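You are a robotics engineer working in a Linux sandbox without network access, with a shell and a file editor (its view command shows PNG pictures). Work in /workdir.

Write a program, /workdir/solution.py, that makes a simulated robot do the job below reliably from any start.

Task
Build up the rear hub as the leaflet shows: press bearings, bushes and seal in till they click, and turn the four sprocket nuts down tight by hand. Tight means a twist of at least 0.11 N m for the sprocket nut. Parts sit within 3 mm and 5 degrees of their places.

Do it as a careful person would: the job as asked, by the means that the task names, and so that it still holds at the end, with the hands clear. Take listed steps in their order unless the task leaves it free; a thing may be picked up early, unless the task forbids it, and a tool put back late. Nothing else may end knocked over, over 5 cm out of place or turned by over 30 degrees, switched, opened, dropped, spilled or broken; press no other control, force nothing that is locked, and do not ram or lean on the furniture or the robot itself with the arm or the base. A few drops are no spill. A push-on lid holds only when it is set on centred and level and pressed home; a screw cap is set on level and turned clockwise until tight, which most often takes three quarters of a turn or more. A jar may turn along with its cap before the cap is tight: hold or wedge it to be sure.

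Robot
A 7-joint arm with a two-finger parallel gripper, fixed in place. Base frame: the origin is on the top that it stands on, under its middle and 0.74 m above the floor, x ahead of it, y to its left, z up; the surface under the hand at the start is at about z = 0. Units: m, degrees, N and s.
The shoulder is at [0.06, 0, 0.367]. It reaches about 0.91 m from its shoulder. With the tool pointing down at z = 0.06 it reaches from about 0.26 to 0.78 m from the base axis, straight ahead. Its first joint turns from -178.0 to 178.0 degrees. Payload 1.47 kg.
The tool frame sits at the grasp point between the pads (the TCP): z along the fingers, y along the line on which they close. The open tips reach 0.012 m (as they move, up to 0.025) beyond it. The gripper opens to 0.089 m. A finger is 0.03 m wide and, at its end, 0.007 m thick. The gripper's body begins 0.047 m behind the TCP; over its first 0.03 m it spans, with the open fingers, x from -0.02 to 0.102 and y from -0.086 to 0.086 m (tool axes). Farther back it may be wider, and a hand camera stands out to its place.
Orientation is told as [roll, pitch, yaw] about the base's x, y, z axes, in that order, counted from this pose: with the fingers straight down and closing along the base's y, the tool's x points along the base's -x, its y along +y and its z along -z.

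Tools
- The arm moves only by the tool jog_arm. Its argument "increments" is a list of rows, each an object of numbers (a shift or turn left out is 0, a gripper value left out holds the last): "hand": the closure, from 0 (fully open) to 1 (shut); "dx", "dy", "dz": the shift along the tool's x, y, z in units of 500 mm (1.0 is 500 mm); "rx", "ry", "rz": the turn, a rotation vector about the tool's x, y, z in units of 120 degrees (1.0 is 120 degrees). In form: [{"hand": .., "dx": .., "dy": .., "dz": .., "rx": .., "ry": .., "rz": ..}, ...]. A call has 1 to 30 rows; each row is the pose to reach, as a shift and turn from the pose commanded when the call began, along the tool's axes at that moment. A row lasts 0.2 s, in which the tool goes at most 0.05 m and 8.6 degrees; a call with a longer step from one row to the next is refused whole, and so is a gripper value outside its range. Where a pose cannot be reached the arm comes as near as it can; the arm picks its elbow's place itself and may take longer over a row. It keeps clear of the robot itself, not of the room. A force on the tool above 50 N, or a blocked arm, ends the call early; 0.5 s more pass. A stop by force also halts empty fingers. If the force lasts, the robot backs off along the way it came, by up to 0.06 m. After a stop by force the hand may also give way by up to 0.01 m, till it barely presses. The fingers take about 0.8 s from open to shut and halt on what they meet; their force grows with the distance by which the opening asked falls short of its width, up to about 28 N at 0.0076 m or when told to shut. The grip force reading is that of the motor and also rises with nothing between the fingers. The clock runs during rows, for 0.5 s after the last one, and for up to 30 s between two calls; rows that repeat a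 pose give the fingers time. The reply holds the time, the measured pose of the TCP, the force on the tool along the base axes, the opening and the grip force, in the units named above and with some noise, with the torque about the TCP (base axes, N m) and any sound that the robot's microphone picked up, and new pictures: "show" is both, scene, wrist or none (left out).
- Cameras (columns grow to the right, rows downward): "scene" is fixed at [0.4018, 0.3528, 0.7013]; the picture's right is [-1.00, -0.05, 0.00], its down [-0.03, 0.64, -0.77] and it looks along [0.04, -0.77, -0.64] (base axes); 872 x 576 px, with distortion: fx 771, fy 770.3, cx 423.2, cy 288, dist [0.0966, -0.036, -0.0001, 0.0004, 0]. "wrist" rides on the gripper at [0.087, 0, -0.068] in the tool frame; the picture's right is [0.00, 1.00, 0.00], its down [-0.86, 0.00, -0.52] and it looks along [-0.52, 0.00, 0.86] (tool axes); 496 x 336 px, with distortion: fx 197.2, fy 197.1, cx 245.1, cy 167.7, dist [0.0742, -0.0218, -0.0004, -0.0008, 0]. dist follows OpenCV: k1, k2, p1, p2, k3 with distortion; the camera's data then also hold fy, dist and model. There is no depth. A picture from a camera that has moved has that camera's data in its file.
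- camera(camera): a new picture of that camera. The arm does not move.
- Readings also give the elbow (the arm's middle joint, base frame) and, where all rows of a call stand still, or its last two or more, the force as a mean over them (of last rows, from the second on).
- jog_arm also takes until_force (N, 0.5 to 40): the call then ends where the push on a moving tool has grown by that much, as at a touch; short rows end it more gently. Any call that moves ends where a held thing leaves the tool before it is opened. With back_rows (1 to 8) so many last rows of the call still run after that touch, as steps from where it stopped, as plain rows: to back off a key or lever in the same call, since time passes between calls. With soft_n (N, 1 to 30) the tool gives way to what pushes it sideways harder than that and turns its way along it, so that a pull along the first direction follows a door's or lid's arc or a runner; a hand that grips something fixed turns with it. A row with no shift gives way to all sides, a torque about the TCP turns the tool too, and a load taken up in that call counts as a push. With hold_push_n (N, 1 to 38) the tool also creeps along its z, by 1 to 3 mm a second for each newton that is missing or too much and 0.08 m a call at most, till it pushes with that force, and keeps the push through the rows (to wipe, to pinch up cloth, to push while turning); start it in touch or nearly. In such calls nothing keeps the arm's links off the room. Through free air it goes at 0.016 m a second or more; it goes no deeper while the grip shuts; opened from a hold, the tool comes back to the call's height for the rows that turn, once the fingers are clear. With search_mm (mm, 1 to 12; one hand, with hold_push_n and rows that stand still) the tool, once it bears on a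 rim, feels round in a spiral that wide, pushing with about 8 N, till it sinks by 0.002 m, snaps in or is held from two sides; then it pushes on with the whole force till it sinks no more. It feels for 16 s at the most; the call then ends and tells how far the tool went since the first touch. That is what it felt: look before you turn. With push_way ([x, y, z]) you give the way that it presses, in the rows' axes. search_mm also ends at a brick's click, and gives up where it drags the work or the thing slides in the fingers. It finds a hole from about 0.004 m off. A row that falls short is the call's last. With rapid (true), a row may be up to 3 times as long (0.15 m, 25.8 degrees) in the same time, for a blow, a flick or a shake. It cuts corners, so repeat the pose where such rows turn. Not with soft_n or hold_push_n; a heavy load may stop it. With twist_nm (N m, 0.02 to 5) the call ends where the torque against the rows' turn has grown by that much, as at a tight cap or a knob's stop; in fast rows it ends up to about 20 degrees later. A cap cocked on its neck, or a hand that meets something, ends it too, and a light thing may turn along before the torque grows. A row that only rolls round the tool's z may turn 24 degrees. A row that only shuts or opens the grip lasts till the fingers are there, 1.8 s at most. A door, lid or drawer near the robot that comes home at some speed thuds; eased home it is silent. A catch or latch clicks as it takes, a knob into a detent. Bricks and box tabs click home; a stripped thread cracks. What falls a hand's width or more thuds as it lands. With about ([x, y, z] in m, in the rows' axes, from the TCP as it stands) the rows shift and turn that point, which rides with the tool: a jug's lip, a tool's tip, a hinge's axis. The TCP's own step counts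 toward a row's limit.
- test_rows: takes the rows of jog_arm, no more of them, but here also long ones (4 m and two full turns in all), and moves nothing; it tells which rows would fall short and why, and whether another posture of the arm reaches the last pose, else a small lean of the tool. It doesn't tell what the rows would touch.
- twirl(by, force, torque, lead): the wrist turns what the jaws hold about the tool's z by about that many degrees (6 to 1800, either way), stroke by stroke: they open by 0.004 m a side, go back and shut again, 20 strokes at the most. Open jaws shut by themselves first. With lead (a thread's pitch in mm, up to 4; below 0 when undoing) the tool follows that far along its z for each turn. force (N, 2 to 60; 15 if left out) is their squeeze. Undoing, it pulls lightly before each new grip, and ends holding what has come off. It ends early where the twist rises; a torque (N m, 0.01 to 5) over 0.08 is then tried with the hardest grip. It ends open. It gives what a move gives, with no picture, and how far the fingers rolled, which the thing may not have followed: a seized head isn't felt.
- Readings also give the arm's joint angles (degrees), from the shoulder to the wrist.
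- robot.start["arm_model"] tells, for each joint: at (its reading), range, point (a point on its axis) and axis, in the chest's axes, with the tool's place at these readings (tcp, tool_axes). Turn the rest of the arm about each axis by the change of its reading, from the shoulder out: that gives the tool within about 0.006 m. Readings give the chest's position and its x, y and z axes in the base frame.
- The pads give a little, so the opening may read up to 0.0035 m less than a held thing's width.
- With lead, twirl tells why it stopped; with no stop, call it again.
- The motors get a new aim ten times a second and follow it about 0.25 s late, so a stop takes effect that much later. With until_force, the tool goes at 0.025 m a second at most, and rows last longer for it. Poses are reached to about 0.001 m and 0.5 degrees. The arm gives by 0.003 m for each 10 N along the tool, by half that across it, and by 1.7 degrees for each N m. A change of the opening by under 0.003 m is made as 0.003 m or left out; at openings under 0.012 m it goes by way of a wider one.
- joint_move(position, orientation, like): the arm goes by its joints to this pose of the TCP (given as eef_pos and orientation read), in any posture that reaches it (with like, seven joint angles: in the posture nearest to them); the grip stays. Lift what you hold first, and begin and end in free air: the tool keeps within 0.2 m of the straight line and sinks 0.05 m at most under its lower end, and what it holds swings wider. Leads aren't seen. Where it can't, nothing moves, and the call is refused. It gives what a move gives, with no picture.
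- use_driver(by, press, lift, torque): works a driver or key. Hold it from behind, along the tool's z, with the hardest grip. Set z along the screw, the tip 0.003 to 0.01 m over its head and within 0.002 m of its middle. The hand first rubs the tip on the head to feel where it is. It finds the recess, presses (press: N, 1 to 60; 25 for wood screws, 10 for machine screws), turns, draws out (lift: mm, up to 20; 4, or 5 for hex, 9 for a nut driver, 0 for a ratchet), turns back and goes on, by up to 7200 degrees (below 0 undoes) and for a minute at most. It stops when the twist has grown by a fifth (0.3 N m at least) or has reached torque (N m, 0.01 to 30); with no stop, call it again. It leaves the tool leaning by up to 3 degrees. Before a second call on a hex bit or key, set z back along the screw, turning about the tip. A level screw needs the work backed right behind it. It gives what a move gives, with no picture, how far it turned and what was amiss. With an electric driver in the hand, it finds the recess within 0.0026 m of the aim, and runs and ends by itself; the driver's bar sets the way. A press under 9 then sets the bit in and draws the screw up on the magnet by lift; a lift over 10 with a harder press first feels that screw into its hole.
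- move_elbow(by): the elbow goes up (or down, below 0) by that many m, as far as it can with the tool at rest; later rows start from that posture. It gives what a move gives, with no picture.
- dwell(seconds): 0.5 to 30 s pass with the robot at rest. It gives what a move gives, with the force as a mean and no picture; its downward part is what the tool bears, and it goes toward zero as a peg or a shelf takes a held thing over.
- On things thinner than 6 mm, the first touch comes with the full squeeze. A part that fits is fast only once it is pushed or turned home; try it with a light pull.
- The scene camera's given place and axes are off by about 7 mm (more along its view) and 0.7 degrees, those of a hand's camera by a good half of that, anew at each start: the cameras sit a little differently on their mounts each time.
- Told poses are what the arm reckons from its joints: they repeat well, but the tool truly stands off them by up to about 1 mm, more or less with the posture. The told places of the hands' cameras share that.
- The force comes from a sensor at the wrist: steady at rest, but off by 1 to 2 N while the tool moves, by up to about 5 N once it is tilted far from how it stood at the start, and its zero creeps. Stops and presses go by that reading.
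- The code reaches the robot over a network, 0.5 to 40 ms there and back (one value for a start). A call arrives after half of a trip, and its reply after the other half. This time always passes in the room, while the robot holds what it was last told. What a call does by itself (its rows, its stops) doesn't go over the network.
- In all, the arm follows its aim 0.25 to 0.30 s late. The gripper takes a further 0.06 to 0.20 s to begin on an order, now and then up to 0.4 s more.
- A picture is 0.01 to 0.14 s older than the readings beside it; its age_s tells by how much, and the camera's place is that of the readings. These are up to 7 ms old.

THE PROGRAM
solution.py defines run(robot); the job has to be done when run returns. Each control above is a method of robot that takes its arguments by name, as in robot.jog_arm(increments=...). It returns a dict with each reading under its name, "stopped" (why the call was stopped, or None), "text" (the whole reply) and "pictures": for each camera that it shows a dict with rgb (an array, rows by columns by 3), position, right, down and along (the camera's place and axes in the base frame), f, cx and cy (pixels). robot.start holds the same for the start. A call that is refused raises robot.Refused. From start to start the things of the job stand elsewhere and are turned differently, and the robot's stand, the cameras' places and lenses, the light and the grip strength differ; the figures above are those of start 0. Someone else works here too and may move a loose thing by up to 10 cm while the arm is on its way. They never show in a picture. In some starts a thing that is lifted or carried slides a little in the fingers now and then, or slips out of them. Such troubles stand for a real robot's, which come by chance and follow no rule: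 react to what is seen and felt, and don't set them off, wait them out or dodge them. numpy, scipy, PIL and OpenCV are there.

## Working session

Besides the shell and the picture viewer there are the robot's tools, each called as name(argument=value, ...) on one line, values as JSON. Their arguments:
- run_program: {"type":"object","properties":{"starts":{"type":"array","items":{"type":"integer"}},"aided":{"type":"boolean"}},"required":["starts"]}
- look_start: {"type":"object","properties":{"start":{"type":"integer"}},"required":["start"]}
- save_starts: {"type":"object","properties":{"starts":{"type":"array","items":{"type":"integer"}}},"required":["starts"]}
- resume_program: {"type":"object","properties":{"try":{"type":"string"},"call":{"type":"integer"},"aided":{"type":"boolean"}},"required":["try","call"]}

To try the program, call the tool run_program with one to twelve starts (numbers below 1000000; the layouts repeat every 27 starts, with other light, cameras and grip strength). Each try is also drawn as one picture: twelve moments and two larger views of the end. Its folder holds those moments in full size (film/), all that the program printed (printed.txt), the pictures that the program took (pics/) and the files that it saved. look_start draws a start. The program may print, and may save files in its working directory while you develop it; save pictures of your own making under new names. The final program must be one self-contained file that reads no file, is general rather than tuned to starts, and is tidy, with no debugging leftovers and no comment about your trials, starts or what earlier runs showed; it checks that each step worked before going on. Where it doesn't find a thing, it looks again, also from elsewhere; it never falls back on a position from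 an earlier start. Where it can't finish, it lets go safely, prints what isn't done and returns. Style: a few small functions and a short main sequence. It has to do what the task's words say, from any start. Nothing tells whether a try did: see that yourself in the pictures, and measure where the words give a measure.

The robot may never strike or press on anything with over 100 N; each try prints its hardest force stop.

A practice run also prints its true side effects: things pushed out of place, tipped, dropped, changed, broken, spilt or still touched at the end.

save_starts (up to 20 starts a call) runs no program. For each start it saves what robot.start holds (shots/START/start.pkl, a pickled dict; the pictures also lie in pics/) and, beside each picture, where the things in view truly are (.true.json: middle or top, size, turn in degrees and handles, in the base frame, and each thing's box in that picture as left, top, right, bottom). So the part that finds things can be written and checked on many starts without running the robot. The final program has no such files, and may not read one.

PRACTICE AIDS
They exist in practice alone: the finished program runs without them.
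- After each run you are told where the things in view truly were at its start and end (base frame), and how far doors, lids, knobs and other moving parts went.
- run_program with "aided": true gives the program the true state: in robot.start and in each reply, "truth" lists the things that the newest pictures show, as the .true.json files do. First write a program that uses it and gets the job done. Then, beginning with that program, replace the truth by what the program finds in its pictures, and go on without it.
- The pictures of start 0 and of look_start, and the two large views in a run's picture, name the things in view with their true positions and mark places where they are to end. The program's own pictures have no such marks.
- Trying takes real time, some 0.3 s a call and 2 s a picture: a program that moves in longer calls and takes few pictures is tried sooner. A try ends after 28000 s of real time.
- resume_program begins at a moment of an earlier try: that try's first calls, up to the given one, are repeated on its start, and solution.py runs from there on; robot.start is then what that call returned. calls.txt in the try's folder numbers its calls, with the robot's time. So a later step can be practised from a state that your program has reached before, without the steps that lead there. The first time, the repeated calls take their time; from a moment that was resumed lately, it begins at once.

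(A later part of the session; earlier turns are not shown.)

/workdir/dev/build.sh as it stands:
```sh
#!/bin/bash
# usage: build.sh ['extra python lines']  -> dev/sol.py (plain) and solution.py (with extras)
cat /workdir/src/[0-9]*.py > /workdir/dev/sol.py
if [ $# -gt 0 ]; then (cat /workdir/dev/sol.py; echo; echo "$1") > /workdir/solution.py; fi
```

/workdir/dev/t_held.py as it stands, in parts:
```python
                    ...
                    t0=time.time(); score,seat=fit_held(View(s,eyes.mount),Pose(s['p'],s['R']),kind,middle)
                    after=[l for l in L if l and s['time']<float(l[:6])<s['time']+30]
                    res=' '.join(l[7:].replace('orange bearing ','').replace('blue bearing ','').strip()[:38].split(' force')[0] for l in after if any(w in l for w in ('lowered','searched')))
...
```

```bash
cd /workdir; cat src/45_eyes.py; sed -n 1,200p src/20_view.py; cat dev/replay.py; cat dev/crop.py
```

```text
# ---------------------------------------------------------------- looking

def look_alikes(kind, kinds):
    return [other for other in kinds if other is kind or {other.look, kind.look} <= {'black', 'steel'}]


class Eyes:
    """Takes pictures with the wrist camera and keeps the bench up to date."""

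    def __init__(self, arm):
        self.arm, self.bench, self.mount = arm, arm.bench, np.zeros(6)
        self.ways = cycle((0, 90, -90, 180))

    def view(self):
        """A picture from where the hand is, less what the hand and its load cover."""
        arm = self.arm
        reply = arm.robot.camera(camera='wrist')
        TRUTH[0] = reply.get('truth') or []; keep(reply['pictures']['wrist'], arm)  # DEBUG
        view = View(reply['pictures']['wrist'], self.mount)
        shapes = [finger[i:i + 30] for finger in finger_shape(arm.width) for i in range(0, len(finger) - 15, 15)]
        shapes += [block(0.03, 0.045, [0.045, 0.06])] + ([] if arm.load is None else [arm.load])
        view.blank(covered(view, [arm.pose.world(shape) for shape in shapes]))
        return view

    def evidence(self, view, known=()):
        """What a picture shows beside the large things and these known parts."""
        drums = [d for piece in self.bench.pieces for d in piece.drums()] + [drum(0.02 * (X + Y), 0.135, 0, 0.06)]
        shapes = [drum_points(d) for d in drums] + [grid(*np.linspace(STAND_LOW, STAND_HIGH, 12).T)]
        board, hidden = self.bench.board, covered(view, shapes) | (view.shown == 0)
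        evidence = Evidence(view, board, look_maps(view, board, hidden), hidden)
        if known:
            evidence.forget(covered(view, [drum_points(drum_of(part)) for part in known], 0))
        return evidence

    def look(self, target, side=Z, distance=0.24, but=None):
        """A picture of a spot, from as near to this side as the arm can get a clear sight."""
        arm, hand, tried = self.arm, self.arm.hand(), []
        for pose in viewpoints(target, side, distance):
            if len(tried) < 3 and all(np.linalg.norm(pose.p - place) > 0.06 for place in tried):
                sight = np.linspace(pose.world(CAMERA), target, 12)[:-2]
                if self.bench.clearance(sight, but).min() > 0.005 and arm.fits(pose, hand, 0.03):
                    tried.append(pose.p)
                    with suppress(Blocked):
                        arm.travel(pose)
                        return self.view()
        raise Blocked('the camera cannot be brought to a spot')

    def look_round(self, target, ways, distance, but):
        """Pictures of a spot from several sides."""
        views = []
        for way in ways:
            with suppress(Blocked):
                views.append(self.look(target, Z + 0.65 * heading(outward(target) + way), distance, but))
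        return views

    def scan(self, row, way=0):
        """Pictures all along the board, at this distance from its middle line."""
        targets = self.bench.board.world(grid(np.linspace(-0.3, 0.36, 6), [row], [BOARD_TOP]))
        views = []
        for target in sorted(targets, key=lambda t: gap(t, min(targets[[0, -1]], key=partial(gap, self.arm.pose.p)))):
            with suppress(Blocked):
                views.append(self.look(target, Z + 0.25 * heading(outward(target) + way), 0.26))
        return views

    def first_sight_of_hub(self):
        hub = self.bench.hub
        for shift in (0, 0.08, -0.08):
            target = hub.top + shift * self.bench.board.axes[:, 0]
            view = self.look(target, Z + 0.6 * heading(outward(target)), 0.23, hub)
            match, frame, mount = find_hub_roughly(view, target)
            log('hub roughly', match, frame.pose, mount)  # DEBUG
            if match > 0.45:
                hub.frame, self.mount = frame, mount
                return view
        raise Trouble('the hub is not in sight')

    def get_bearings(self):
        """Calibrates the wrist camera on the hub and the board, and finds everything."""
        bench, hub = self.bench, self.bench.hub
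        self.arm.grip(0)
        hub_views = [self.first_sight_of_hub()]
        for swing in (110, -110):
            axes = tool_axes(outward(hub.top) + swing)
            self.arm.travel(Pose(hub.top - axes @ (CAMERA + 0.16 * SIGHT), axes))
            hub_views.append(self.view())
        views = self.scan(FRONT_ROW)
        frame, board, self.mount = calibrate(hub_views, views, hub.frame, bench.board, self.mount)
        log('calibrated', frame.pose, board.pose, self.mount)  # DEBUG
        bench.lay_out(board)
        bench.hub.frame = frame
        self.locate(bench.sprocket)
        self.locate(bench.carrier)
        self.take_stock(views)

    def take_stock(self, views):
        """Finds the loose small parts in these pictures; those seen before are taken to be the same way up."""
        bench = self.bench
        spots = bench.board.world(grid(steps(0.48, 0.003), steps(0.24, 0.003) - 0.08, [0]))
        spots = spots[np.maximum(STAND_LOW - spots, spots - STAND_HIGH)[:, :2].max(1) > 0]
        found, known = find_parts([self.evidence(view) for view in views], bench.kinds_left(), spots), bench.parts
        tops = [tumbled_top(bench.board, part) for part in found]
        moves = np.array([[gap(new.centre, old.centre) + 9 * (new.kind != old.kind) for old in known] for new in found])
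        for i, j in zip(*linear_sum_assignment(np.sqrt(moves.reshape(len(found), len(known))))):
            if moves[i, j] < 0.6:
                tops[i] = known[j].clue + found[i].centre - known[j].centre
        bench.parts = [with_top(part, top) for part, top in zip(found, tops)]
        for part in self.bench.parts: log('  ', brief(part))  # DEBUG

    def survey(self):
        self.arm.grip(0)
        self.take_stock(self.scan(FRONT_ROW))

    def survey_all(self):
        """Looks over the whole board, each time from another side."""
        self.arm.grip(0)
        way = next(self.ways)
        self.take_stock(self.scan(FRONT_ROW, way) + self.scan(BACK_ROW, way))

    def confirm(self, piece):
        """Whether a picture from here shows a large thing about where it was; notes its exact place."""
        frame = piece.frame
        match, found = find_outline([self.view()], piece.outline, frame.origin, 0.01, frame.yaw + steps(6, 3))
        log('confirm', pname(piece), match, (found.pose - frame.pose) * [1e3, 1e3, 1], 'yaw', found.yaw, true_near(found.origin, pname(piece)))  # DEBUG
        if match > GOOD_MATCH:
            piece.frame = found
        return match > GOOD_MATCH

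    def locate(self, piece):
        """Whether a large thing stands level near where it was, seen from several sides if need be; notes its place."""
        frame, ahead = piece.frame, outward(piece.top)
        for lean, way in ((0.3, 0), (0.5, 90), (0.5, -90), (0.5, 180)):
            with suppress(Blocked):
                view = self.look(piece.top, Z + lean * heading(ahead + way), 0.21, piece)
                match, found = find_outline([view], piece.outline, frame.origin, 0.12, frame.yaw + steps(45, 5))
                log('locate', pname(piece), match, (found.pose - frame.pose) * [1e3, 1e3, 1], 'yaw', found.yaw, true_near(found.origin, pname(piece)))  # DEBUG
                if match > GOOD_MATCH:
                    piece.frame = found
                    return True
        return False

    def refit(self, part, views):
        """The part as these pictures show it, or None where they do not; notes it on the bench."""
        self.bench.forget(part)
        evidence = [self.evidence(view, self.bench.parts) for view in views]
        seen = fit_part(evidence, look_alikes(part.kind, self.bench.kinds_left()), part.centre, part.kind)
        if seen:
            seen = with_top(centred(seen, views[-1]) if stands(seen) else seen, part.clue)
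        log('refit', len(views), brief(seen), seen and ((seen.centre - part.centre) * 1e3).round(1), true_near((seen or part).centre))  # DEBUG
        self.bench.parts.append(seen or part)
        return seen

    def find_fallen(self, kind, target, distance, spots):
        """A part at any lean, seen from all round, less the hub's own small features; also gives the pictures."""
        board, hub = self.bench.board, self.bench.hub
        self.arm.grip(0)
        views = self.look_round(target, (0, 100, -100, 180), distance, hub)
        if len(views) < 2:
            raise Lost('the camera cannot be brought round a spot')
        features = [drum_points(drum(hub.frame.world(place), radius, top - 0.013, top))
                    for place, radius, top in hub.bulk if radius < 0.015]
        evidence = []
        for view in views:
            hidden = covered(view, features, 1) | ~covered(view, [spots], round(kind.height / 2 / MM))
            evidence.append(Evidence(view, board, plain_maps(view, board), hidden | (view.shown == 0)))
        part = fit_freely(evidence, kind, spots)
        log('fallen', brief(part), true_near(part.centre))  # DEBUG
        return part, views

    def search_hub(self, kind):
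        """Looks for a small part that has dropped on the hub."""
        hub, reach = self.bench.hub, steps(0.072, 0.004)
        spots = grid(reach, reach, steps(0.02, 0.004))
        part, _ = self.find_fallen(kind, hub.top, 0.2, hub.top + spots[gap(spots, CENTRE) < 0.07])
        if part.score > 0.2 and gap(part.centre, hub.top) < 0.08 and part.centre[2] > HUB_TOP - 0.015:
            self.bench.parts.append(with_top(part, Z))

    def search_board(self, piece):
        """Looks for the carrier or the sprocket, however it has come to lie."""
        bench, kind = self.bench, piece.kind
        spots = bench.board.world(grid(steps(0.32, 0.01), steps(0.15, 0.01), steps(0.06, 0.01) + 0.08))
        target = (piece.top + bench.hub.top) / 2
        for distance in (0.32, 0.27):
            bench.parts = [part for part in bench.parts if part.kind is not kind]
            part, views = self.find_fallen(kind, target, distance, spots)
            target = part.centre
        part, yaw = fit_edges(views, piece.outline - piece.middle * Z, with_top(part, Z))
        log('edges', brief(part), 'yaw', yaw, true_near(part.centre, pname(piece)))  # DEBUG
        if part.score < 0.3:
            raise Lost(f'the {kind.name} is not in sight')
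        piece.frame = Frame(*part.centre[:2], yaw)
        bench.parts.append(part)
        return part


# ---------------------------------------------------------------- pictures

def sample(image, pixels, order=1):
    """The picture's values at pixels given as column + i * row; 0 outside it."""
    return map_coordinates(image, [pixels.imag, pixels.real], order=order, prefilter=False)


class View:
    """A picture and the camera that took it."""

    def __init__(self, picture, mount=np.zeros(6)):
        self.rgb = np.asarray(picture['rgb'], np.float32)
        self.lens = np.array([[picture['f'], 0, picture['cx']],
                              [0, picture.get('fy', picture['f']), picture['cy']], [0, 0, 1]])
        self.dist = np.array(picture.get('dist', np.zeros(5)), float)
        axes = np.c_[picture['right'], picture['down'], picture['along']]
        self.told = np.array(picture['position']), Rotation.from_matrix(axes).as_matrix()
        self.remount(mount)
        self.tone = np.sqrt(self.rgb + 4)
        smooth = cv2.GaussianBlur(self.tone, (0, 0), 0.6)
        slope = np.gradient(smooth, axis=1) + 1j * np.gradient(smooth, axis=0)
        self.edges = (slope ** 2).sum(2) / ((np.abs(slope) ** 2).sum(2) + 0.35 ** 2)
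        self.shown = np.ones(self.edges.shape)

    def blank(self, mask):
        """Leaves out the pixels that the hand covers."""
        self.edges[mask] = self.shown[mask] = 0

    def remount(self, mount):
        """Corrects the told place by a shift (mm) and a turn in the camera's axes."""
        place, axes = self.told
        self.place, self.axes = place + axes @ mount[:3] * MM, axes @ turn(mount[3:], 1)

    def project(self, points):
        p = (points - self.place) @ self.axes
        ray = (p[..., 0] + 1j * p[..., 1]) / np.maximum(p[..., 2], 0.01)
        square = np.minimum(ray.real ** 2 + ray.imag ** 2, 3)
        ray = ray * (1 + square * (self.dist[0] + square * self.dist[1]))
        (fx, _, cx), (_, fy, cy) = self.lens[:2]
        return cx + fx * ray.real + 1j * (cy + fy * ray.imag)

    def colours(self, points):
        pixels = self.project(points)
        return np.stack([sample(self.rgb[..., c], pixels) for c in range(3)], -1)

    def edge_match(self, pixels, along):
        """How well the picture's edges run through these pixels in these directions, -1 to 1."""
        return -(sample(self.edges, pixels) * np.conj(along) / (along + 1e-9)).real

    def nearest_edges(self, outline, reach):
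        """The strongest edge within reach (pixels) of each point: its pixel, the normal, and if found."""
        pixels, ahead = self.project(outline)
        normal = 1j * (ahead - pixels) / np.abs(ahead - pixels + 1e-9)
        offsets = steps(reach + 0.75, 0.25)
        across = pixels[:, None] + normal[:, None] * offsets
        profile = np.stack([sample(self.tone[..., c], across, 3) for c in range(3)], -1)
        contrast = np.linalg.norm(profile[:, 4:] - profile[:, :-4], axis=2)
        peak = contrast.argmax(1)
        inner = np.clip(peak, 1, contrast.shape[1] - 2)
        a, b, c = (contrast[np.arange(len(peak)), inner + i] for i in (-1, 0, 1))
        shift = offsets[inner + 2] + 0.125 * (a - c) / (a - 2 * b + c - 1e-9)
        clear = sample(self.shown, across).min(1) > 0.99
        return pixels + shift * normal, normal, (peak == inner) & (b > 0.25) & clear


def outline_match(views, outline, poses):
    """The mean edge match of an outline for each pose (x, y, yaw)."""
    scores = np.zeros(len(poses))
    for yaw in np.unique(poses[:, 2]):
        chosen = np.flatnonzero(poses[:, 2] == yaw)
        for batch in np.array_split(chosen, len(chosen) // 1000 + 1):
            points = (outline @ turn(Z, yaw).T)[:, None] + (poses[batch] * [1, 1, 0])[:, None]
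            for view in views:
                pixels, ahead = view.project(points)
                scores[batch] += view.edge_match(pixels, ahead - pixels).mean(1) / len(views)
    return scores


def edge_errors(views, outline, frames, reach):
    """Finds the edges near each view's own frame; gives their misfit as a function of a common pose."""
    seen = [view.nearest_edges(frame.world(outline), reach) for view, frame in zip(views, frames)]

    def errors(pose):
        points = Frame(*pose).world(outline[0])
        return np.concatenate([((view.project(points) - edge) * np.conj(normal)).real[found]
                               for view, (edge, normal, found) in zip(views, seen)])
    return errors


def best_fit(errors, first, scale):
    """Robust least squares, held lightly to the first guess."""
    x = np.zeros(len(first))
    for loss in ('soft_l1', 'cauchy'):
        x = least_squares(lambda x: np.r_[errors(first + x * scale), 0.02 * x], x,
                          loss=loss, f_scale=0.4, ftol=1e-5).x
    return first + x * scale


def snap(views, outline, frame):
    for reach in (2.5, 1.5, 1.2):
        frame = Frame(*best_fit(edge_errors(views, outline, [frame] * len(views), reach), frame.pose, [MM, MM, 1]))
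    return frame


def find_outline(views, outline, centre, reach, yaws=steps(45, 5)[1:]):
    """Searches round a centre for a thing with fourfold symmetry; gives the match and its frame."""
    spots = grid(steps(reach, 0.002), steps(reach, 0.002), [0]) + at_height(centre, 0)
    round_middle = np.abs(gap(outline[0], Z) - gap(outline[1], Z)) < 1e-9
    spots = spots[np.argsort(-outline_match(views, outline[:, round_middle][:, ::2], spots))[:40]]
    poses = np.concatenate([spots + [0, 0, yaw] for yaw in yaws])
    frame = snap(views, outline, Frame(*poses[outline_match(views, outline, poses).argmax()]))
    seen = np.mean([sample(view.shown, view.project(frame.world(outline[0]))) for view in views])
    return outline_match(views, outline, frame.pose[None])[0] / max(seen, 0.5), frame


def find_hub_roughly(view, centre):
    """Finds the hub before the camera is calibrated; gives the match, its frame and a first mount."""
    trials = []
    for shift in steps(15, 5):
        mount = np.r_[Z * shift, 0, 0, 0]
        view.remount(mount)
        trials.append((*find_outline([view], HUB_OUTLINE, centre, 0.11), mount))
    return max(trials, key=lambda trial: trial[0])


def fit_board(views, board):
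    """Refines the board's frame by its edges in the wrist camera's views."""
    for reach_x, reach_y, step in ((0, 0.04, 0.002), (0.08, 0.002, 0.002), (0.004, 0.004, 0.001)):
        spots = board.world(grid(steps(reach_x, step), steps(reach_y, step), [0]))
        yaws = board.yaw + (steps(3, 0.5) if reach_y > 0.01 else steps(0.25, 0.25))
        poses = np.concatenate([spots + [0, 0, yaw] for yaw in yaws])
        board = Frame(*poses[outline_match(views, BOARD_OUTLINE, poses).argmax()])
    return snap(views, BOARD_OUTLINE, board)


def calibrate(hub_views, board_views, hub, board, mount):
    """Fits the hub's and the board's frames and the wrist camera's mount to all views at once."""
    views = hub_views + board_views

    def errors(x):
        for view in views:
            view.remount(x[6:])
        small_turn = np.repeat(0.2 * x[9:], 100)    # seen from above, the camera's turn and the hub's look alike
        return np.concatenate([small_turn, *(term(pose) for term, pose in zip(terms, (x[:3], x[3:6])))])

    for view in views:
        view.remount(mount)
    hubs = [find_outline([view], HUB_OUTLINE, hub.origin, 0.016, hub.yaw + steps(3, 3))[1] for view in hub_views]
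    for stage, reach in enumerate((2, 1.5, 4, 3, 2, 1.2)):
        terms = [edge_errors(hub_views, HUB_OUTLINE, hubs, min(reach, 2))]
        if stage >= 2:
            board = fit_board(views, board) if stage == 2 else board
            terms.append(edge_errors(views, BOARD_OUTLINE, [board] * len(views), reach))
        x = best_fit(errors, np.r_[hub.pose, board.pose, mount], [MM, MM, 1] * 2 + [1] * 6)
        errors(x)
        hub, board, mount = Frame(*x[:3]), Frame(*x[3:6]), x[6:]
        hubs = [hub] * len(hub_views)
    return hub, board, mount


def tint(rgb):
    """Redness and blueness, which do not change with the amount of light."""
    return np.log((rgb[..., ::2] + 4) / (rgb[..., 1:2] + 4))


def find_board(view):
    """The board in the scene picture, with x toward the carrier and y toward the leaflet."""
    tints = tint(view.rgb).reshape(-1, 2)
    table = np.median(tints[tints[:, 0] < np.percentile(tints[:, 0], 5) + 0.08], 0)

    def wood_and_table(points):
        red, blue = np.moveaxis(tint(view.colours(points)) - table, -1, 0)
        return (red > 0.2) & (np.abs(red - blue - 0.41) < 0.12), np.hypot(red, blue) < 0.12

    cell, axis = 0.005, steps(1.1, 0.005)
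    spots = grid(axis, axis, [BOARD_TOP]).reshape(len(axis), len(axis), 3)
    masks = np.float32(wood_and_table(spots))
    size = tuple(int(n) for n in 2 * BOARD_HALF[::-1] // cell // 2 * 2 + 1)
    fits = []
    for yaw in range(0, 180, 2):
        spin = cv2.getRotationMatrix2D((len(axis) // 2,) * 2, -yaw, 1)
        wood, green = (cv2.warpAffine(mask, spin, mask.shape) for mask in masks)
        score = cv2.blur(wood - green, size) * (cv2.blur(green, (size[0] + 12, size[1] + 12))
                                                - cv2.blur(green, size)).clip(0)
        best = np.unravel_index(score.argmax(), score.shape)
        fits.append((score.max(), *(turn(Z, yaw) @ spots[best])[:2], yaw))
    score, x, y, yaw = max(fits)
    back_row = grid(steps(0.28, 0.01), steps(0.04, 0.01) + 0.06, [0.05])
    either_way = Frame(x, y, yaw), Frame(x, y, yaw + 180)
    return min(either_way, key=lambda b: wood_and_table(b.world(back_row))[0].mean()) if score > 0.04 else None


import sys,json,pickle,glob,numpy as np,cv2
sys.path.insert(0,'/workdir/dev')
import sol
from sol import *
sol.log=lambda *a: print(*a)
def picture(run,n):
    j=json.load(open('/workdir/runs/%s/pics/%03d_wrist.json'%(run,n)))
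    j['rgb']=cv2.imread('/workdir/runs/%s/pics/%03d_wrist.png'%(run,n))[...,::-1]
    return j
class FakeArm:
    def __init__(s,bench): s.bench,s.load,s.width,s.robot=bench,None,0.0,s; s.reply={'time':0}
    def camera(s,camera): return {'pictures':{'wrist':s.pic}}
    def at(s,pic,width=0.0):
        s.pic,s.width=pic,width
        C=np.c_[pic['right'],pic['down'],pic['along']]; T=np.c_[Y,np.cross(SIGHT,Y),SIGHT]
        R=C@T.T; s.pose=Pose(np.array(pic['position'])-R@CAMERA,R)
sol.keep=lambda *a: None
def setup(state_run,index):
    mount,sag,clicked,sounds,board,pieces,parts=pickle.load(open('/workdir/runs/%s/state%d.pkl'%(state_run,index),'rb'))
    b=Bench(Frame(*board))
    for p,(there,pose,p.outline,p.bulk,p.middle) in zip((b.hub,b.carrier,b.sprocket),pieces): p.frame=Frame(*pose); there or b.forget(p)
    b.parts=[Part(LEAFLET[p[0]],*p[1:]) for p in parts]; del b.to_fit[:index]
    arm=FakeArm(b); eyes=Eyes(arm); eyes.mount=mount
    return b,arm,eyes
def views(eyes,run,ns,width=0.0):
    out=[]
    for n in ns: eyes.arm.at(picture(run,n),width); out.append(eyes.view())
    return out
import sys,pickle,numpy as np,cv2
sys.path.insert(0,'/workdir/dev')
from sol import *
def shots(run):
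    f=open('/workdir/runs/%s/shots.pkl'%run,'rb'); out=[]
    while True:
        try: out.append(pickle.load(f))
        except EOFError: return out
def crops(run,name,maxd=0.2,size=28,zoom=7):
    out=[]
    for s in shots(run):
        v=View(s)
        for t in s['truth']:
            if name in t['name']:
                c=np.array(t['centre']); d=np.linalg.norm(c-v.place); px=v.project(c)
                x,y=int(px.real),int(px.imag)
                if d<maxd and size<x<496-size and size<y<336-size and c[2]<0.05:
                    im=cv2.resize(np.uint8(s['rgb'])[y-size:y+size,x-size:x+size],None,fx=zoom*.6,fy=zoom*.6,interpolation=cv2.INTER_CUBIC)
                    im=np.uint8(255*(im/255)**0.6)
                    cv2.putText(im,'%.0fs t%s y%s'%(s['time'],t['tilt'],t['yaw']),(2,14),0,0.5,(255,255,0),1)
                    out.append(im)
    return out
def sheet(ims,path,n=6):
    ims=ims+[np.zeros_like(ims[0])]*(-len(ims)%n)
    cv2.imwrite(path,np.vstack([np.hstack(ims[i:i+n]) for i in range(0,len(ims),n)])[...,::-1])
if __name__=='__main__':
    sheet(crops(sys.argv[1],sys.argv[2],float(sys.argv[3]))[:24],'/workdir/dev/o.png')
```

```bash
cd /workdir/dev; sed -i "s/after=\[l for l in L if l and s\['time'\]<float(l\[:6\])<s\['time'\]+30\]/after=[l for l in L if l[:6].replace('.','').strip().isdigit() and s['time']<float(l[:6])<s['time']+30]/" t_held.py; ./build.sh; timeout 550 python t_held.py 2>&1 | cut -c1-170 | tail -120
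```

```text
034_start30   orange sc 0.74 dx -2.25 dz  0.75 tilt  -5.0 | true  -0.4   0.5   0.2 0 | lowered sunk 1.7839 searched, short 0.4161 [-0.1  0.3] for
034_start30   blue   sc 0.76 dx -2.75 dz  1.75 tilt  -4.5 | true  -0.3   0.0   0.3 0 | lowered sunk 1.3868 searched, short -0.8868 [1.3 0.1] forc
034_start33   orange sc 0.70 dx  0.50 dz -1.50 tilt  -3.0 | true  -1.1  -0.2   0.4 0 | lowered sunk 3.074
034_start33   blue   sc 0.73 dx  2.25 dz -2.25 tilt  -1.5 | true  -0.4  -0.8   0.6 0 | lowered sunk 3.0735
034_start35   orange sc 0.78 dx -4.75 dz  3.25 tilt  -7.0 | true   0.3   0.7   0.3 0 | lowered sunk 3.034
034_start35   blue   sc 0.77 dx -2.00 dz  1.25 tilt  -4.0 | true   0.7   0.5   0.3 0 | lowered sunk 2.8199
034_start37   orange sc 0.75 dx -1.25 dz  0.00 tilt  -3.5 | true   0.8  -1.1  -0.2 0 | lowered sunk 3.1839
034_start37   blue   sc 0.71 dx -2.50 dz  1.50 tilt  -1.0 | true  -0.1  -0.6  -0.6 0 | lowered sunk 2.3199
034_start39   orange sc 0.66 dx -1.00 dz  1.00 tilt   1.0 | true  -1.7   0.6  -0.2 0 | lowered sunk 1.7034 searched, short 0.3966 [0.6 0.3]
034_start39   blue   sc 0.68 dx -2.50 dz  1.00 tilt  -6.0 | true  -1.1   0.1  -0.5 0 | lowered sunk 2.8791 searched, short -0.6791 [-0.8  0.1] fo
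034_start43   orange sc 0.68 dx  0.50 dz -0.50 tilt  -2.5 | true   0.3   0.3   0.1 1 | lowered sunk 3.1035
034_start43   blue   sc 0.70 dx -0.50 dz -0.75 tilt  -5.0 | true  -0.2   0.3  -0.0 0 | lowered sunk 2.6394
034_start45   orange sc 0.70 dx -2.50 dz  0.00 tilt  -2.5 | true   0.5  -0.2  -0.8 0 | lowered sunk 1.6931
034_start45   blue   sc 0.68 dx  0.50 dz -2.25 tilt  -4.0 | true  -0.0   0.5  -0.5 0 | lowered sunk 2.7791
034_start47   orange sc 0.69 dx  4.00 dz -4.50 tilt   0.5 | true  -0.3   0.1  -0.3 0 | lowered sunk 2.234
034_start47   blue   sc 0.73 dx -0.25 dz  0.75 tilt  -0.5 | true   0.2  -0.2   0.5 0 | lowered sunk 2.9333
034_start49   orange sc 0.78 dx -5.50 dz  5.00 tilt  -8.5 | true   0.9   0.2   0.3 0 | lowered sunk 2.0641 searched, short 0.4359 [-0.3 -0.1] for
034_start49   blue   sc 0.74 dx  0.25 dz -0.75 tilt  -2.0 | true   0.5   0.0  -0.4 0 | lowered sunk 2.9868
034_start5    orange sc 0.70 dx -2.75 dz  3.00 tilt   0.0 | true  -1.2   0.1  -0.5 0 | lowered sunk 3.074
034_start5    blue   sc 0.76 dx -3.00 dz  1.50 tilt  -5.0 | true  -1.3   0.3  -0.6 0 | lowered sunk 2.6868
034_start50   orange sc 0.74 dx  0.50 dz -1.25 tilt  -2.5 | true  -0.9   0.4  -0.1 0 | lowered sunk 2.3133
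034_start50   blue   sc 0.74 dx -0.75 dz  1.00 tilt  -5.0 | true  -0.7  -0.2   0.2 0 | lowered sunk 2.4333 searched, short -0.5868 [-1.2 -1. ] fo
034_start56   orange sc 0.66 dx  1.00 dz -1.50 tilt  -3.0 | true  -2.2  -0.2   0.3 0 | lowered sunk 2.234
034_start56   blue   sc 0.70 dx  0.00 dz -1.50 tilt  -3.0 | true  -2.3   0.4  -0.5 0 | lowered sunk 2.4791
035_start100  orange sc 0.71 dx  1.25 dz -0.75 tilt  -0.5 | true  -0.7  -0.5   0.4 0 | lowered sunk 2.6541
035_start100  blue   sc 0.74 dx  0.50 dz -1.00 tilt  -2.0 | true  -1.2  -0.0  -0.1 0 | lowered sunk 2.7868
035_start101  orange sc 0.68 dx  0.00 dz -0.50 tilt  -3.0 | true  -1.6  -0.0   1.4 1 | lowered sunk -0.0762 searched, short 0.3762 [0.6 1.2]
035_start101  blue   sc 0.75 dx -1.75 dz -0.25 tilt  -5.5 | true  -1.3   0.0   0.7 0 | lowered sunk 1.1333 searched, short -0.7333 [0.2 1.7] forc
035_start102  orange sc 0.67 dx  0.00 dz -1.00 tilt  -4.0 | true  -0.6  -0.4  -0.1 0 | lowered sunk 2.834
035_start102  blue   sc 0.74 dx  0.25 dz -1.50 tilt  -3.5 | true  -0.6  -0.5   0.2 0 | lowered sunk 2.6868
035_start103  orange sc 0.76 dx  2.50 dz -2.50 tilt  -4.0 | true   0.5   0.7  -0.6 0 | lowered sunk 1.9839 searched, short 0.3161 [-1.4  0.4] for
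035_start103  blue   sc 0.75 dx -1.50 dz  1.75 tilt  -5.0 | true   0.1  -0.0  -0.2 0 | lowered sunk 2.2
035_start104  orange sc 0.74 dx -0.50 dz -0.50 tilt  -4.0 | true  -0.8  -0.2   0.0 0 | lowered sunk 2.8133
035_start104  blue   sc 0.74 dx -2.00 dz  0.25 tilt  -6.5 | true  -1.4  -0.6  -0.6 0 | lowered sunk 2.9333
035_start105  orange sc 0.71 dx  0.25 dz  0.75 tilt   1.5 | true  -1.0  -0.2   0.1 0 | lowered sunk 2.4931
035_start105  blue   sc 0.73 dx -1.50 dz  2.75 tilt  -4.5 | true  -0.4   0.5   0.7 0 | lowered sunk 2.1791
035_start106  orange sc 0.71 dx -5.00 dz  4.50 tilt  -2.0 | true  -0.1   0.0  -0.1 0 | lowered sunk 2.5133
035_start107  orange sc 0.64 dx -4.50 dz  3.00 tilt  -8.0 | true  -1.1   0.4  -0.0 0 | lowered sunk 2.734
035_start107  blue   sc 0.66 dx -1.50 dz -0.50 tilt  -5.0 | true  -0.7   0.0   1.1 0 | lowered sunk 0.7791 searched, short -0.3791 [1.4 0.4] forc
035_start108  orange sc 0.71 dx -2.50 dz  1.50 tilt  -3.0 | true  -1.9   0.1   0.6 0 | lowered sunk 1.6931 searched, short 0.0069 [-0.1 -0.2] for
035_start108  blue   sc 0.78 dx -2.00 dz  0.00 tilt  -4.0 | true  -3.2   0.5   0.2 0 | lowered sunk 2.4791 searched, short -0.7791 [-1.  -0.3] fo
035_start109  orange sc 0.70 dx -0.50 dz  0.75 tilt   1.5 | true  -0.7  -0.4   0.2 0 | lowered sunk 1.644 searched, short 0.456 [-1.1 -0.1] forc
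035_start109  blue   sc 0.76 dx -1.00 dz  1.00 tilt  -2.0 | true   0.2   0.1  -0.7 0 | lowered sunk 2.9927
035_start110  orange sc 0.71 dx -1.75 dz  0.75 tilt  -4.5 | true  -0.8  -0.5   0.2 0 | lowered sunk 2.934
035_start110  blue   sc 0.67 dx  3.00 dz -3.50 tilt  -2.0 | true  -0.3  -0.1   0.6 0 | lowered sunk 2.4791 searched, short -0.7791 [-1.  -1.1] fo
035_start111  orange sc 0.65 dx -3.50 dz  2.00 tilt  -6.0 | true  -1.4  -0.2   0.2 0 | lowered sunk 1.274 searched, short 0.526 [0.3 0.2]
035_start111  blue   sc 0.71 dx  0.00 dz -1.50 tilt  -3.5 | true  -0.9   0.2  -0.1 0 | lowered sunk 2.5868
037_start112  orange sc 0.72 dx -2.50 dz  1.00 tilt  -3.5 | true  -0.8  -0.1   0.3 0 | lowered sunk 1.7931
037_start112  blue   sc 0.75 dx  0.25 dz -0.25 tilt   0.0 | true  -0.9  -0.1   0.4 0 | lowered sunk 2.8927
037_start113  orange sc 0.69 dx  2.00 dz -2.50 tilt   0.5 | true  -1.0   0.3  -0.0 0 | lowered sunk 1.974 searched, short 0.026 [-1.  -0.3] forc
037_start113  blue   sc 0.71 dx  0.75 dz -1.25 tilt  -2.5 | true  -1.5   0.6  -0.3 0 | lowered sunk 2.7
037_start114  orange sc 0.74 dx -2.25 dz  0.75 tilt  -5.5 | true  -0.9   0.6  -0.4 0 | lowered sunk 2.8641
037_start114  blue   sc 0.74 dx -1.50 dz  0.75 tilt  -5.0 | true  -0.4   0.9   0.4 0 | lowered sunk 2.6
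037_start115  orange sc 0.75 dx -4.25 dz  4.25 tilt  -5.0 | true   0.1   0.1   1.0 0 | lowered sunk 3.2034
037_start115  blue   sc 0.73 dx  1.50 dz -2.25 tilt  -2.0 | true   0.6  -0.1   0.2 0 | lowered sunk 2.9791
037_start116  orange sc 0.72 dx -6.75 dz  4.75 tilt  -8.0 | true  -1.2  -0.1   0.7 0 | lowered sunk 1.934
037_start116  blue   sc 0.76 dx -0.50 dz  1.00 tilt  -0.5 | true  -1.1   1.0   0.0 0 | lowered sunk 2.6333
037_start117  orange sc 0.72 dx  2.00 dz -2.50 tilt  -2.0 | true  -0.8  -0.4  -0.4 0 | lowered sunk 3.034
037_start117  blue   sc 0.73 dx -1.25 dz  0.75 tilt  -2.0 | true  -0.4  -0.3  -0.8 0 | lowered sunk 1.6791 searched, short -0.5791 [-0.9 -0.8] fo
037_start118  orange sc 0.68 dx  1.25 dz -1.50 tilt  -3.0 | true   0.4  -0.1   0.8 0 | lowered sunk 1.434 searched, short 0.326 [-0.8  0.7] forc
037_start118  blue   sc 0.63 dx  2.25 dz -3.25 tilt  -3.0 | true  -0.0  -0.5   0.1 0 | lowered sunk 2.6333 searched, short -0.4868 [0.9 0.6] forc
037_start119  orange sc 0.64 dx  2.25 dz -2.50 tilt  -2.0 | true  -0.6   0.6   0.3 0 | lowered sunk 2.3641
037_start120  orange sc 0.74 dx  0.75 dz -1.50 tilt  -3.0 | true   0.8   1.0  -0.1 0 | lowered sunk 2.8724 searched, short 0.6276 [-0.5 -0.3] for
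037_start120  blue   sc 0.71 dx -2.00 dz  2.75 tilt  -3.0 | true   1.5   0.9   0.5 0 | lowered sunk 1.3791
037_start121  orange sc 0.71 dx -1.50 dz  2.25 tilt   0.5 | true   0.7   0.5   0.4 0 | lowered sunk 2.4931
037_start121  blue   sc 0.74 dx  0.75 dz -0.25 tilt   0.5 | true   0.6   0.4  -0.0 0 | lowered sunk 2.3654
037_start122  orange sc 0.75 dx -4.50 dz  3.50 tilt  -6.5 | true  -0.0   0.2   0.3 0 | lowered sunk 2.034
037_start122  blue   sc 0.77 dx -0.25 dz  0.50 tilt   0.0 | true   0.4   0.3   0.5 0 | lowered sunk 2.8791
037_start123  orange sc 0.76 dx -2.25 dz  3.25 tilt  -0.5 | true   0.3   0.7   0.0 0 | lowered sunk 2.5828 searched, short 0.6172 [-0.5  0.4] for
037_start123  blue   sc 0.75 dx -0.25 dz  0.50 tilt  -2.0 | true   0.4   0.5  -0.5 0 | lowered sunk 2.4468
040_start125  orange sc 0.77 dx -1.00 dz  0.00 tilt  -1.0 | true  -1.5   0.5   0.8 0 | lowered sunk 1.6238
040_start133  orange sc 0.66 dx  5.25 dz -5.25 tilt  -0.5 | true   0.1  -0.1  -0.3 0 | lowered sunk 2.374 searched, short 0.326 [-0.3 -0.6] forc
040_start134  orange sc 0.69 dx  3.50 dz -4.75 tilt  -1.0 | true   0.3   0.3  -0.0 0 | lowered sunk 2.834
041_start136  orange sc 0.73 dx -3.75 dz  3.00 tilt  -7.5 | true   0.8  -0.2  -0.3 0 | lowered sunk 2.8238
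041_start136  blue   sc 0.73 dx  0.75 dz -2.25 tilt  -3.5 | true  -0.1   0.2  -0.6 0 | lowered sunk 2.2927
041_start137  orange sc 0.73 dx  0.00 dz -0.50 tilt  -4.0 | true  -0.8   0.5   0.5 1 | lowered sunk 1.844 searched, short 0.456 [-0.3  0.1] forc
041_start137  blue   sc 0.74 dx -1.50 dz -0.75 tilt  -4.0 | true  -1.5   0.5   0.1 0 | lowered sunk 2.7927
041_start138  orange sc 0.76 dx -3.00 dz  2.25 tilt  -4.0 | true  -0.2   0.1  -0.6 0 | lowered sunk 2.374
041_start138  blue   sc 0.75 dx -2.00 dz  0.75 tilt  -3.5 | true  -0.8  -0.1  -0.5 0 | lowered sunk 2.7868
041_start139  orange sc 0.72 dx  3.00 dz -3.00 tilt  -0.5 | true  -0.1  -0.3   0.0 0 | lowered sunk 2.1034
041_start139  blue   sc 0.71 dx  1.25 dz -0.25 tilt   0.5 | true  -0.3  -0.3  -0.3 0 | lowered sunk 2.8654 searched, short -0.7654 [-0.2  0.9] fo
041_start140  orange sc 0.68 dx  1.25 dz  3.25 tilt  -3.0 | true   0.2  -0.3   5.2 0 | lowered sunk -2.6867 searched, short 0.1867 [-0.6  0.2] for
041_start140  blue   sc 0.69 dx  0.75 dz -1.25 tilt  -2.5 | true  -0.6   0.1  -0.3 0 | lowered sunk 2.4868
041_start141  orange sc 0.71 dx -1.50 dz  0.50 tilt  -5.0 | true  -0.3   0.2  -0.2 0 | lowered sunk 1.374
041_start141  blue   sc 0.74 dx  0.75 dz -2.25 tilt  -1.0 | true  -1.8  -0.4   0.7 0 | lowered sunk 1.2868 searched, short -0.8868 [1.8 0.6] forc
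041_start142  orange sc 0.68 dx  0.00 dz -1.50 tilt  -3.0 | true   0.2   0.8   0.1 0 | lowered sunk 2.7931
041_start142  blue   sc 0.74 dx  1.00 dz  0.00 tilt   1.5 | true   0.6   0.4   0.7 0 | lowered sunk 4.0791
041_start143  orange sc 0.70 dx -2.25 dz  2.00 tilt  -6.5 | true   1.4   1.5  -0.2 0 | lowered sunk 2.334 searched, short 0.266 [-1.1  0.7] forc
041_start143  blue   sc 0.70 dx  3.00 dz -3.75 tilt  -2.5 | true   0.2   1.9  -0.7 0 | lowered sunk 3.4602 searched, short -0.9 [-1.3  0.7]
041_start144  orange sc 0.68 dx -3.00 dz  1.50 tilt  -6.0 | true   0.3   0.1   0.2 0 | lowered sunk 2.734
041_start144  blue   sc 0.73 dx  0.00 dz -0.75 tilt  -4.0 | true   0.7   0.0  -0.6 0 | lowered sunk 2.5927
041_start145  orange sc 0.69 dx -0.25 dz -0.25 tilt  -5.5 | true  -0.1  -0.0  -0.5 0 | lowered sunk 2.1541 searched, short 0.5161 [-1.4  1.1] for
041_start146  orange sc 0.73 dx -5.00 dz  4.50 tilt  -7.0 | true  -0.2  -0.4   0.7 0 | lowered sunk 0.7641 searched, short 0.2359 [ 1.1 -0.5] for
041_start146  blue   sc 0.76 dx -3.50 dz  2.50 tilt  -6.5 | true  -1.7  -0.4   0.5 0 | lowered sunk 2.0868
041_start147  orange sc 0.69 dx  2.50 dz -3.00 tilt  -2.0 | true  -1.1  -0.3   0.3 0 | lowered sunk 3.0931
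041_start147  blue   sc 0.75 dx -0.25 dz  0.50 tilt  -1.0 | true  -0.3  -0.5  -0.3 0 | lowered sunk 2.9868
dx sd 2.2286250802375642 mean -0.6927083333333334 err sd 2.3457387910284586 -0.27467567282819655 tilt -3.0989583333333335 2.32246702486757
```

```bash
cd /workdir; sed -n 1,140p src/25_parts.py | head -150; cat src/28_hand.py
```

```text
# ---------------------------------------------------------------- finding the small parts

# The axis points to the part's top. Its two ends look alike, so the clue keeps what is known of that way.
Part = namedtuple('Part', 'kind centre axis score clue', defaults=[Z])

# Tints of the coloured parts, taken relative to the board's wood.
WOOD_TINT = np.array([0.11, -0.22])
TINTS = {'grey': (-0.1, 0.19), 'orange': (0.42, -0.19), 'blue': (-0.58, 0.71), 'brown': (0.53, 0.04)}
TABLE_TINT = np.array([-0.31, 0.07])


def stands(part):
    return abs(part.axis[2]) > 0.999


def with_top(part, clue):
    """The part, taking the end that points more this way as its top."""
    return part._replace(axis=part.axis * np.copysign(1, part.axis @ (clue + 0.1 * Z)), clue=clue)


def tumbled_top(board, part):
    """Where a part's top points, by how far it has tumbled on after falling off the board."""
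    spot = board.local(part.centre)
    beyond = spot - np.clip(spot, [*-BOARD_HALF, -1], [*BOARD_HALF, 1])
    lengths = beyond / (part.kind.radius + part.kind.height / 2)
    far = np.linalg.norm(lengths)
    return Z * np.sign(1.3 + lengths[1]) + board.axes @ lengths / max(far, 0.1) * np.sign(1.8 - far)


def is_alike(part, other):
    return np.linalg.norm(part.centre - other.centre) < 0.004 and abs(part.axis @ other.axis) > 0.98


def ramp(value, low, high):
    return np.clip((value - low) / (high - low), 0, 1)


def blur(image, sigma):
    return cv2.GaussianBlur(np.float32(image), (0, 0), sigma)


def grown(mask, pixels):
    return cv2.dilate(np.uint8(mask), np.ones((2 * pixels + 1,) * 2, np.uint8)) > 0


def hull_mask(view, points):
    """The pixels that the convex hull of these points covers."""
    mask = np.zeros(view.rgb.shape[:2], np.uint8)
    points = points[(points - view.place) @ view.axes[:, 2] > 0.02]
    if len(points) > 2:
        pixels = view.project(points)
        cv2.fillConvexPoly(mask, cv2.convexHull(np.int32(np.c_[pixels.real, pixels.imag].round())), 1)
    return mask > 0


def covered(view, shapes, margin=2):
    return grown(np.any([hull_mask(view, points) for points in shapes], 0), margin)


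def ground_points(view, z):
    """Where each pixel's ray meets the level z."""
    rows, columns = view.rgb.shape[:2]
    pixels = grid(np.arange(rows), np.arange(columns))[:, None, ::-1].astype(np.float32)
    rays = np.c_[cv2.undistortPoints(pixels, view.lens, view.dist)[:, 0], np.ones(len(pixels))] @ view.axes.T
    return (view.place + rays * (view.place[2] - z) / np.maximum(-rays[:, 2:], 0.05)).reshape(rows, columns, 3)


def on_bench(board, spots, sure):
    """Which spots lie within the hull of those that surely show the board or the table."""
    cells = np.int32(board.local(spots)[..., :2] / MM + 600).clip(0, 1199)
    plan = np.zeros((1200, 1200), np.uint8)
    if sure.any():
        cv2.fillConvexPoly(plan, cv2.convexHull(cells[sure]), 1)
    return plan[cells[..., 1], cells[..., 0]] > 0


def usual_light(light, mask):
    """The brightness of the masked surface round each pixel."""
    overall = np.median(light[mask]) if mask.any() else 130
    return (cv2.blur(light * mask, (61, 61)) + 0.02 * overall) / (cv2.blur(np.float32(mask), (61, 61)) + 0.02)


def look_maps(view, board, hidden):
    """For each look of part, how much each pixel speaks for it (1) or against it (-1)."""
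    low = ground_points(view, 0)
    top = off_board(board, ground_points(view, BOARD_TOP)) < 0
    wooden = top | (off_board(board, low) < 0)
    rgb = blur(view.rgb, 0.6)
    tints, light = tint(rgb), rgb.mean(2)
    tints -= np.median(tints[top & ~hidden], 0) if (top & ~hidden).sum() > 500 else WOOD_TINT
    green = (np.linalg.norm(tints - TABLE_TINT, axis=2) < 0.08) & ~hidden & (off_board(board, low) < 0.2)
    bench = ~grown(~on_bench(board, low, ~grown(~green, 1) | wooden), 1)

    near_wood = blur(wooden, 2)
    greenness = np.clip(tints @ TABLE_TINT / (TABLE_TINT @ TABLE_TINT),
                        ramp(near_wood, 0.4, 0), ramp(near_wood, 1, 0.6))
    oddness = np.linalg.norm(tints - greenness[..., None] * TABLE_TINT, axis=2)
    plain = (oddness < 0.05) & bench & ~hidden
    to_wood = light / usual_light(light, plain & top)
    to_ground = np.where(wooden, to_wood, light / usual_light(light, plain & ~wooden))
    odd = ramp(oddness, 0.04, 0.12)
    away = {look: np.linalg.norm(tints - tone, axis=2) for look, tone in TINTS.items()}
    nearest = np.min(list(away.values()), 0)
    like = {look: ramp(d, 0.4, 0.25) * ramp(d - nearest, 0.08, 0) for look, d in away.items()}
    grey = odd * like.pop('grey')
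    shaded = np.where(top, 0.42, 0.25) * ramp(to_ground, 0.85, 0.6)
    maps = {look: np.maximum(share, 0.5 * grey) for look, share in like.items()}
    maps['steel'] = np.maximum(grey, shaded) * (0.75 + 0.25 * ramp(to_wood, 0.3, 0.45))
    maps['black'] = np.maximum(np.maximum(grey, shaded), top * ramp(to_wood, 0.55, 0.35)) * ramp(to_wood, 0.8, 0.5)
    maps = {look: np.float32((2 * share - 1) * bench) for look, share in maps.items()}
    maps['black'] += ~bench * (0.3 - 1.3 * ramp(to_wood, 0.45, 0.75))
    return maps


def rims(kind, centres, axes, eye):
    """As seen from the eye: the outline of a ring at each of these poses, and its near face's two edges."""
    to_eye = eye - centres
    height = (to_eye * axes).sum(1, keepdims=True)
    side = to_eye - height * axes + 1e-9
    up, front = np.where(height < 0, -axes, axes), unit(side)
    half = np.arccos(np.minimum(kind.radius / np.linalg.norm(side, axis=1, keepdims=True), 1))
    face_shows = np.abs(height) > kind.height / 2

    def arc(start, end, count, radius, level):
        angles = (start + (end - start) * np.linspace(0, 1, count))[..., None]
        return ((centres + level * kind.height * up)[:, None]
                + radius * (np.cos(angles) * front[:, None] + np.sin(angles) * np.cross(up, front)[:, None]))

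    far = arc(-half, half, 11, kind.radius, -0.5)
    near = arc(half, np.where(face_shows, 2 * np.pi - half, -half), 15, kind.radius, 0.5)
    share = np.linspace(0.2, 1, 5)[:, None]
    outline = np.concatenate([far, far[:, -1:] + share[:-1] * (near[:, :1] - far[:, -1:]),
                              near, near[:, -1:] + share * (far[:, :1] - near[:, -1:])], 1)
    face, bore = arc(-half, half, 9, kind.radius, 0.5), arc(0 * half, 2 * np.pi, 15, kind.bore, 0.5)
    return outline, face, bore, face_shows[:, 0]


def clipped_by_board(board, points, eye):
    """Moves the points that the board hides to its edge; also tells which those are."""
    through = board.local(eye + (points - eye) * (eye[2] - BOARD_TOP) / (eye[2] - points[..., 2:]))
# ---------------------------------------------------------------- the hand's shape

OPEN = 0.0888
CAMERA = np.array([0.087, 0, -0.068])
SIGHT = np.array([-0.517, 0, 0.856])


def tip_reach(width):
    """How far the fingertips stand out beyond the TCP at this opening."""
    return np.sqrt(0.055 ** 2 - (width / 2 - 0.0089) ** 2) - 0.030


def finger_shape(width):
    """Points on the two fingers and their links, in the tool's frame."""
    points = [(x * half, width / 2 + y * thick, tip_reach(width) - back)
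              for back, half, thick in ((0, 0.015, 0.007), (0.008, 0.015, 0.007), (0.016, 0.015, 0.008),
                                        (0.026, 0.015, 0.010), (0.036, 0.016, 0.018), (0.046, 0.017, 0.029),
                                        (0.055, 0.017, 0.042), (0.07, 0.017, 0.042))
              for x in (-1, -0.5, 0, 0.5, 1) for y in (0, 0.5, 1)]
    return np.array([points, np.multiply(points, [1, -1, 1])])


def block(half_x, half_y, backs, x=0.0):
    return grid(x + np.linspace(-half_x, half_x, 4), np.linspace(-half_y, half_y, 5), -np.array(backs))


BODY_SHAPE = np.concatenate([block(0.02, 0.038, [0.047]), block(0.03, 0.045, [0.077, 0.1]),
                             block(0.038, 0.045, [0.125, 0.15, 0.18, 0.21]), block(0.045, 0.05, [0.24, 0.28, 0.31]),
                             block(0.016, 0.016, [0.057, 0.097], x=0.088),
                             block(0.011, 0.018, [0.085, 0.106, 0.128], x=-0.049)])
```

```bash
cd /workdir/dev; grep -n "ORANGE\b\|BLUE\b\|SEAL\b\|^def circles\|^def climb\|Kind" ../src/00_head.py ../src/10_geometry.py ../src/25_parts.py ../src/26_fallen.py ../src/30_bench.py | head -30; sed -n '/^def centred/,/^$/p' ../src/25_parts.py; sed -n '/^def climb/,/^$/p' ../src/*.py;  sed -n '/^def circles/,/^$/p' ../src/*.py; W=200 ./lg.sh 041_start137 520 640 | head -50; cat tr10.py
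```

```text
../src/00_head.py:27:Kind = namedtuple('Kind', 'name radius bore height look edges hold')
../src/00_head.py:28:TUBE = Kind('spacer tube', 0.011, 0.0087, 0.050, 'black', (0.0087, 0.011), 0.012)
../src/00_head.py:29:ORANGE = Kind('orange bearing', 0.020, 0.0086, 0.012, 'orange', (0.0086, 0.0112, 0.0173), 0.0085)
../src/00_head.py:30:BUSH = Kind('drive bush', 0.0123, 0.0073, 0.020, 'black', (0.0053, 0.0073, 0.0123), 0.010)
../src/00_head.py:31:BLUE = Kind('blue bearing', 0.0235, 0.010, 0.014, 'blue', (0.010, 0.0127, 0.0203), 0.010)
../src/00_head.py:32:SEAL = Kind('dust seal', 0.0235, 0.014, 0.008, 'brown', (0.0137, 0.0235), 0.005)
../src/00_head.py:33:NUT = Kind('sprocket nut', 0.0092, 0.0051, 0.011, 'steel', (0.0051,), 0.0055)
../src/00_head.py:34:COLLAR = Kind('axle collar', 0.014, 0.0086, 0.024, 'steel', (0.0086, 0.014), 0.010)
../src/00_head.py:35:CARRIER = Kind('carrier', 0.064, 0.0239, 0.029, 'iron', (), None)
../src/00_head.py:36:SPROCKET = Kind('sprocket', 0.0755, 0.0297, 0.006, 'gold', (), None)
../src/00_head.py:37:LEAFLET = [TUBE, ORANGE, *[BUSH] * 4, CARRIER, BLUE, SEAL, SPROCKET, *[NUT] * 4, COLLAR]
../src/10_geometry.py:72:def circles(*specs):
../src/25_parts.py:223:def climb(score, pose, stride):
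def centred(part, view):
    """A standing part with its centre set by the edges on its top face."""
    top = part.centre[2] + part.kind.height / 2
    spots = grid(steps(0.002, 0.0002), steps(0.002, 0.0002), [0]) + at_height(part.centre, 0)
    match = outline_match([view], circles(*[(radius, top) for radius in part.kind.edges]), spots)
    return part._replace(centre=at_height(spots[match.argmax()], part.centre[2])) if match.max() > 0.4 else part

def climb(score, pose, stride):
    """Pattern search for the best pose near this one."""
    moves = grid(*[[0, -1, 1] if s else [0] for s in stride]) * stride
    for _ in range(30):
        scores = score(pose + moves)
        pose = pose + moves[scores.argmax()]
        if scores.argmax() == 0:
            moves = moves / 2
            if moves[:, 0].max() < 0.2 * MM:
                break
    return scores.max(), pose

def circles(*specs):
    """Level circles, each given as (radius, z) or, four times round, as (radius, z, pitch radius)."""
    rings = []
    for radius, z, *pitch in specs:
        angles = np.linspace(0, 360, int(12 + 900 * radius), endpoint=False)
        ring = radius * heading(np.stack([angles, angles + 1])) + z * Z
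        rings += [ring + pitch[0] * heading(45 + 90 * i) for i in range(4)] if pitch else [ring]
    return np.concatenate(rings, 1)

 520.9 refit 1 blue bearing [0.2425 -0.2588 0.025] tilt 0 to 0 score 0.38 [0.9 -1.2 0.] [true earing off [1.5 -0.8 -0.] tilt 0 yaw 135.0]
 526.1 closed w 0.0467 28.1 [-0.4, -0.6, 0.5]
 530.5 confirm rear hub 0.7344 [0.3333 -0.2077 0.4641] yaw 43.8402 [true ar hub off [1.1 0. -56.] tilt 0 yaw 133.0]
 537.0 lowered blue bearing sunk 2.7927 force: [-0.6, -1.3, -0.6]
 538.8 on, short 0.3073 F
 546.0 touch off 19.2 F
 547.2 press 6 0.1311 F
 552.8 closed w 0.0467 27.2 [-1.0, -1.1, 0.6]
 554.1 stuck F
 561.4 touch off 18.6 F
 564.4 press 34 0.1298 F
 567.0 press 38 0.1287 force: [-6.4, 10.5, 35.7]
 568.7 press 40 0.1289 stop 6: the force on the tool passed its limit at 54 N (the readings are from after the stop)
QUICK = True
_run = run
def probe(robot):
    print(robot.start['text'][:400])
    arm = Arm(robot, Bench(Frame(0.398, -0.372, -43))); CLOCK[0] = arm
    p0, R = arm.pose.p, arm.pose.R
    print('as in the try: tips', arm.tips, 'w', arm.width, p0)
    def touch(xy, w, R=R):
        arm.move(arm.aim.shifted((0.139 - arm.tips) * Z)); arm.grip(w)
        arm.move(Pose(at_height(xy, 0.138 + tip_reach(arm.width)), R))
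        arm.feel(arm.aim.shifted((0.121 - arm.tips) * Z), 3, 0.001)
        print('touch w', w, arm.width, 'at', (at_height(xy, 0) - at_height(p0, 0)) * 1e3, 'tips', round(arm.tips, 4))
    for w in (0, 0.009, 0.012, 0.015): touch(p0, w)
    for s in (-0.0015, 0.0015):
        for w in (0.009, 0.012): touch(p0 + s * R[:, 1], w)
    for xy in (p0, np.array([0.432, -0.335, 0]) + turn(Z, 90) @ (p0 - [0.432, -0.335, 0])):
        arm.move(arm.aim.shifted((0.139 - arm.tips) * Z)); arm.grip(0.0274)
        arm.move(Pose(at_height(xy, 0.138 + tip_reach(arm.width)), R))
        arm.feel(arm.aim.shifted((NUT_GRIP - arm.tips) * Z), 4, 0.002)
        arm.note(robot.twirl(by=120, torque=NUT_TORQUE, lead=0.01))
        print('twirl w', arm.width, 'tips', arm.tips, said(arm.reply))
        arm.grip(0); print('shut', arm.width, arm.reply['finger_force']); arm.grip(0.0274)
    touch(xy, 0.012, arm.pose.R); touch(xy, 0.009, arm.pose.R)
def run(robot):
    if robot.start['time'] > 100:
        return probe(robot)
    global LEAFLET
    steps_ = Fitter.steps
    Fitter.steps = lambda self: steps_(self)[:6]
    _run(robot)
```

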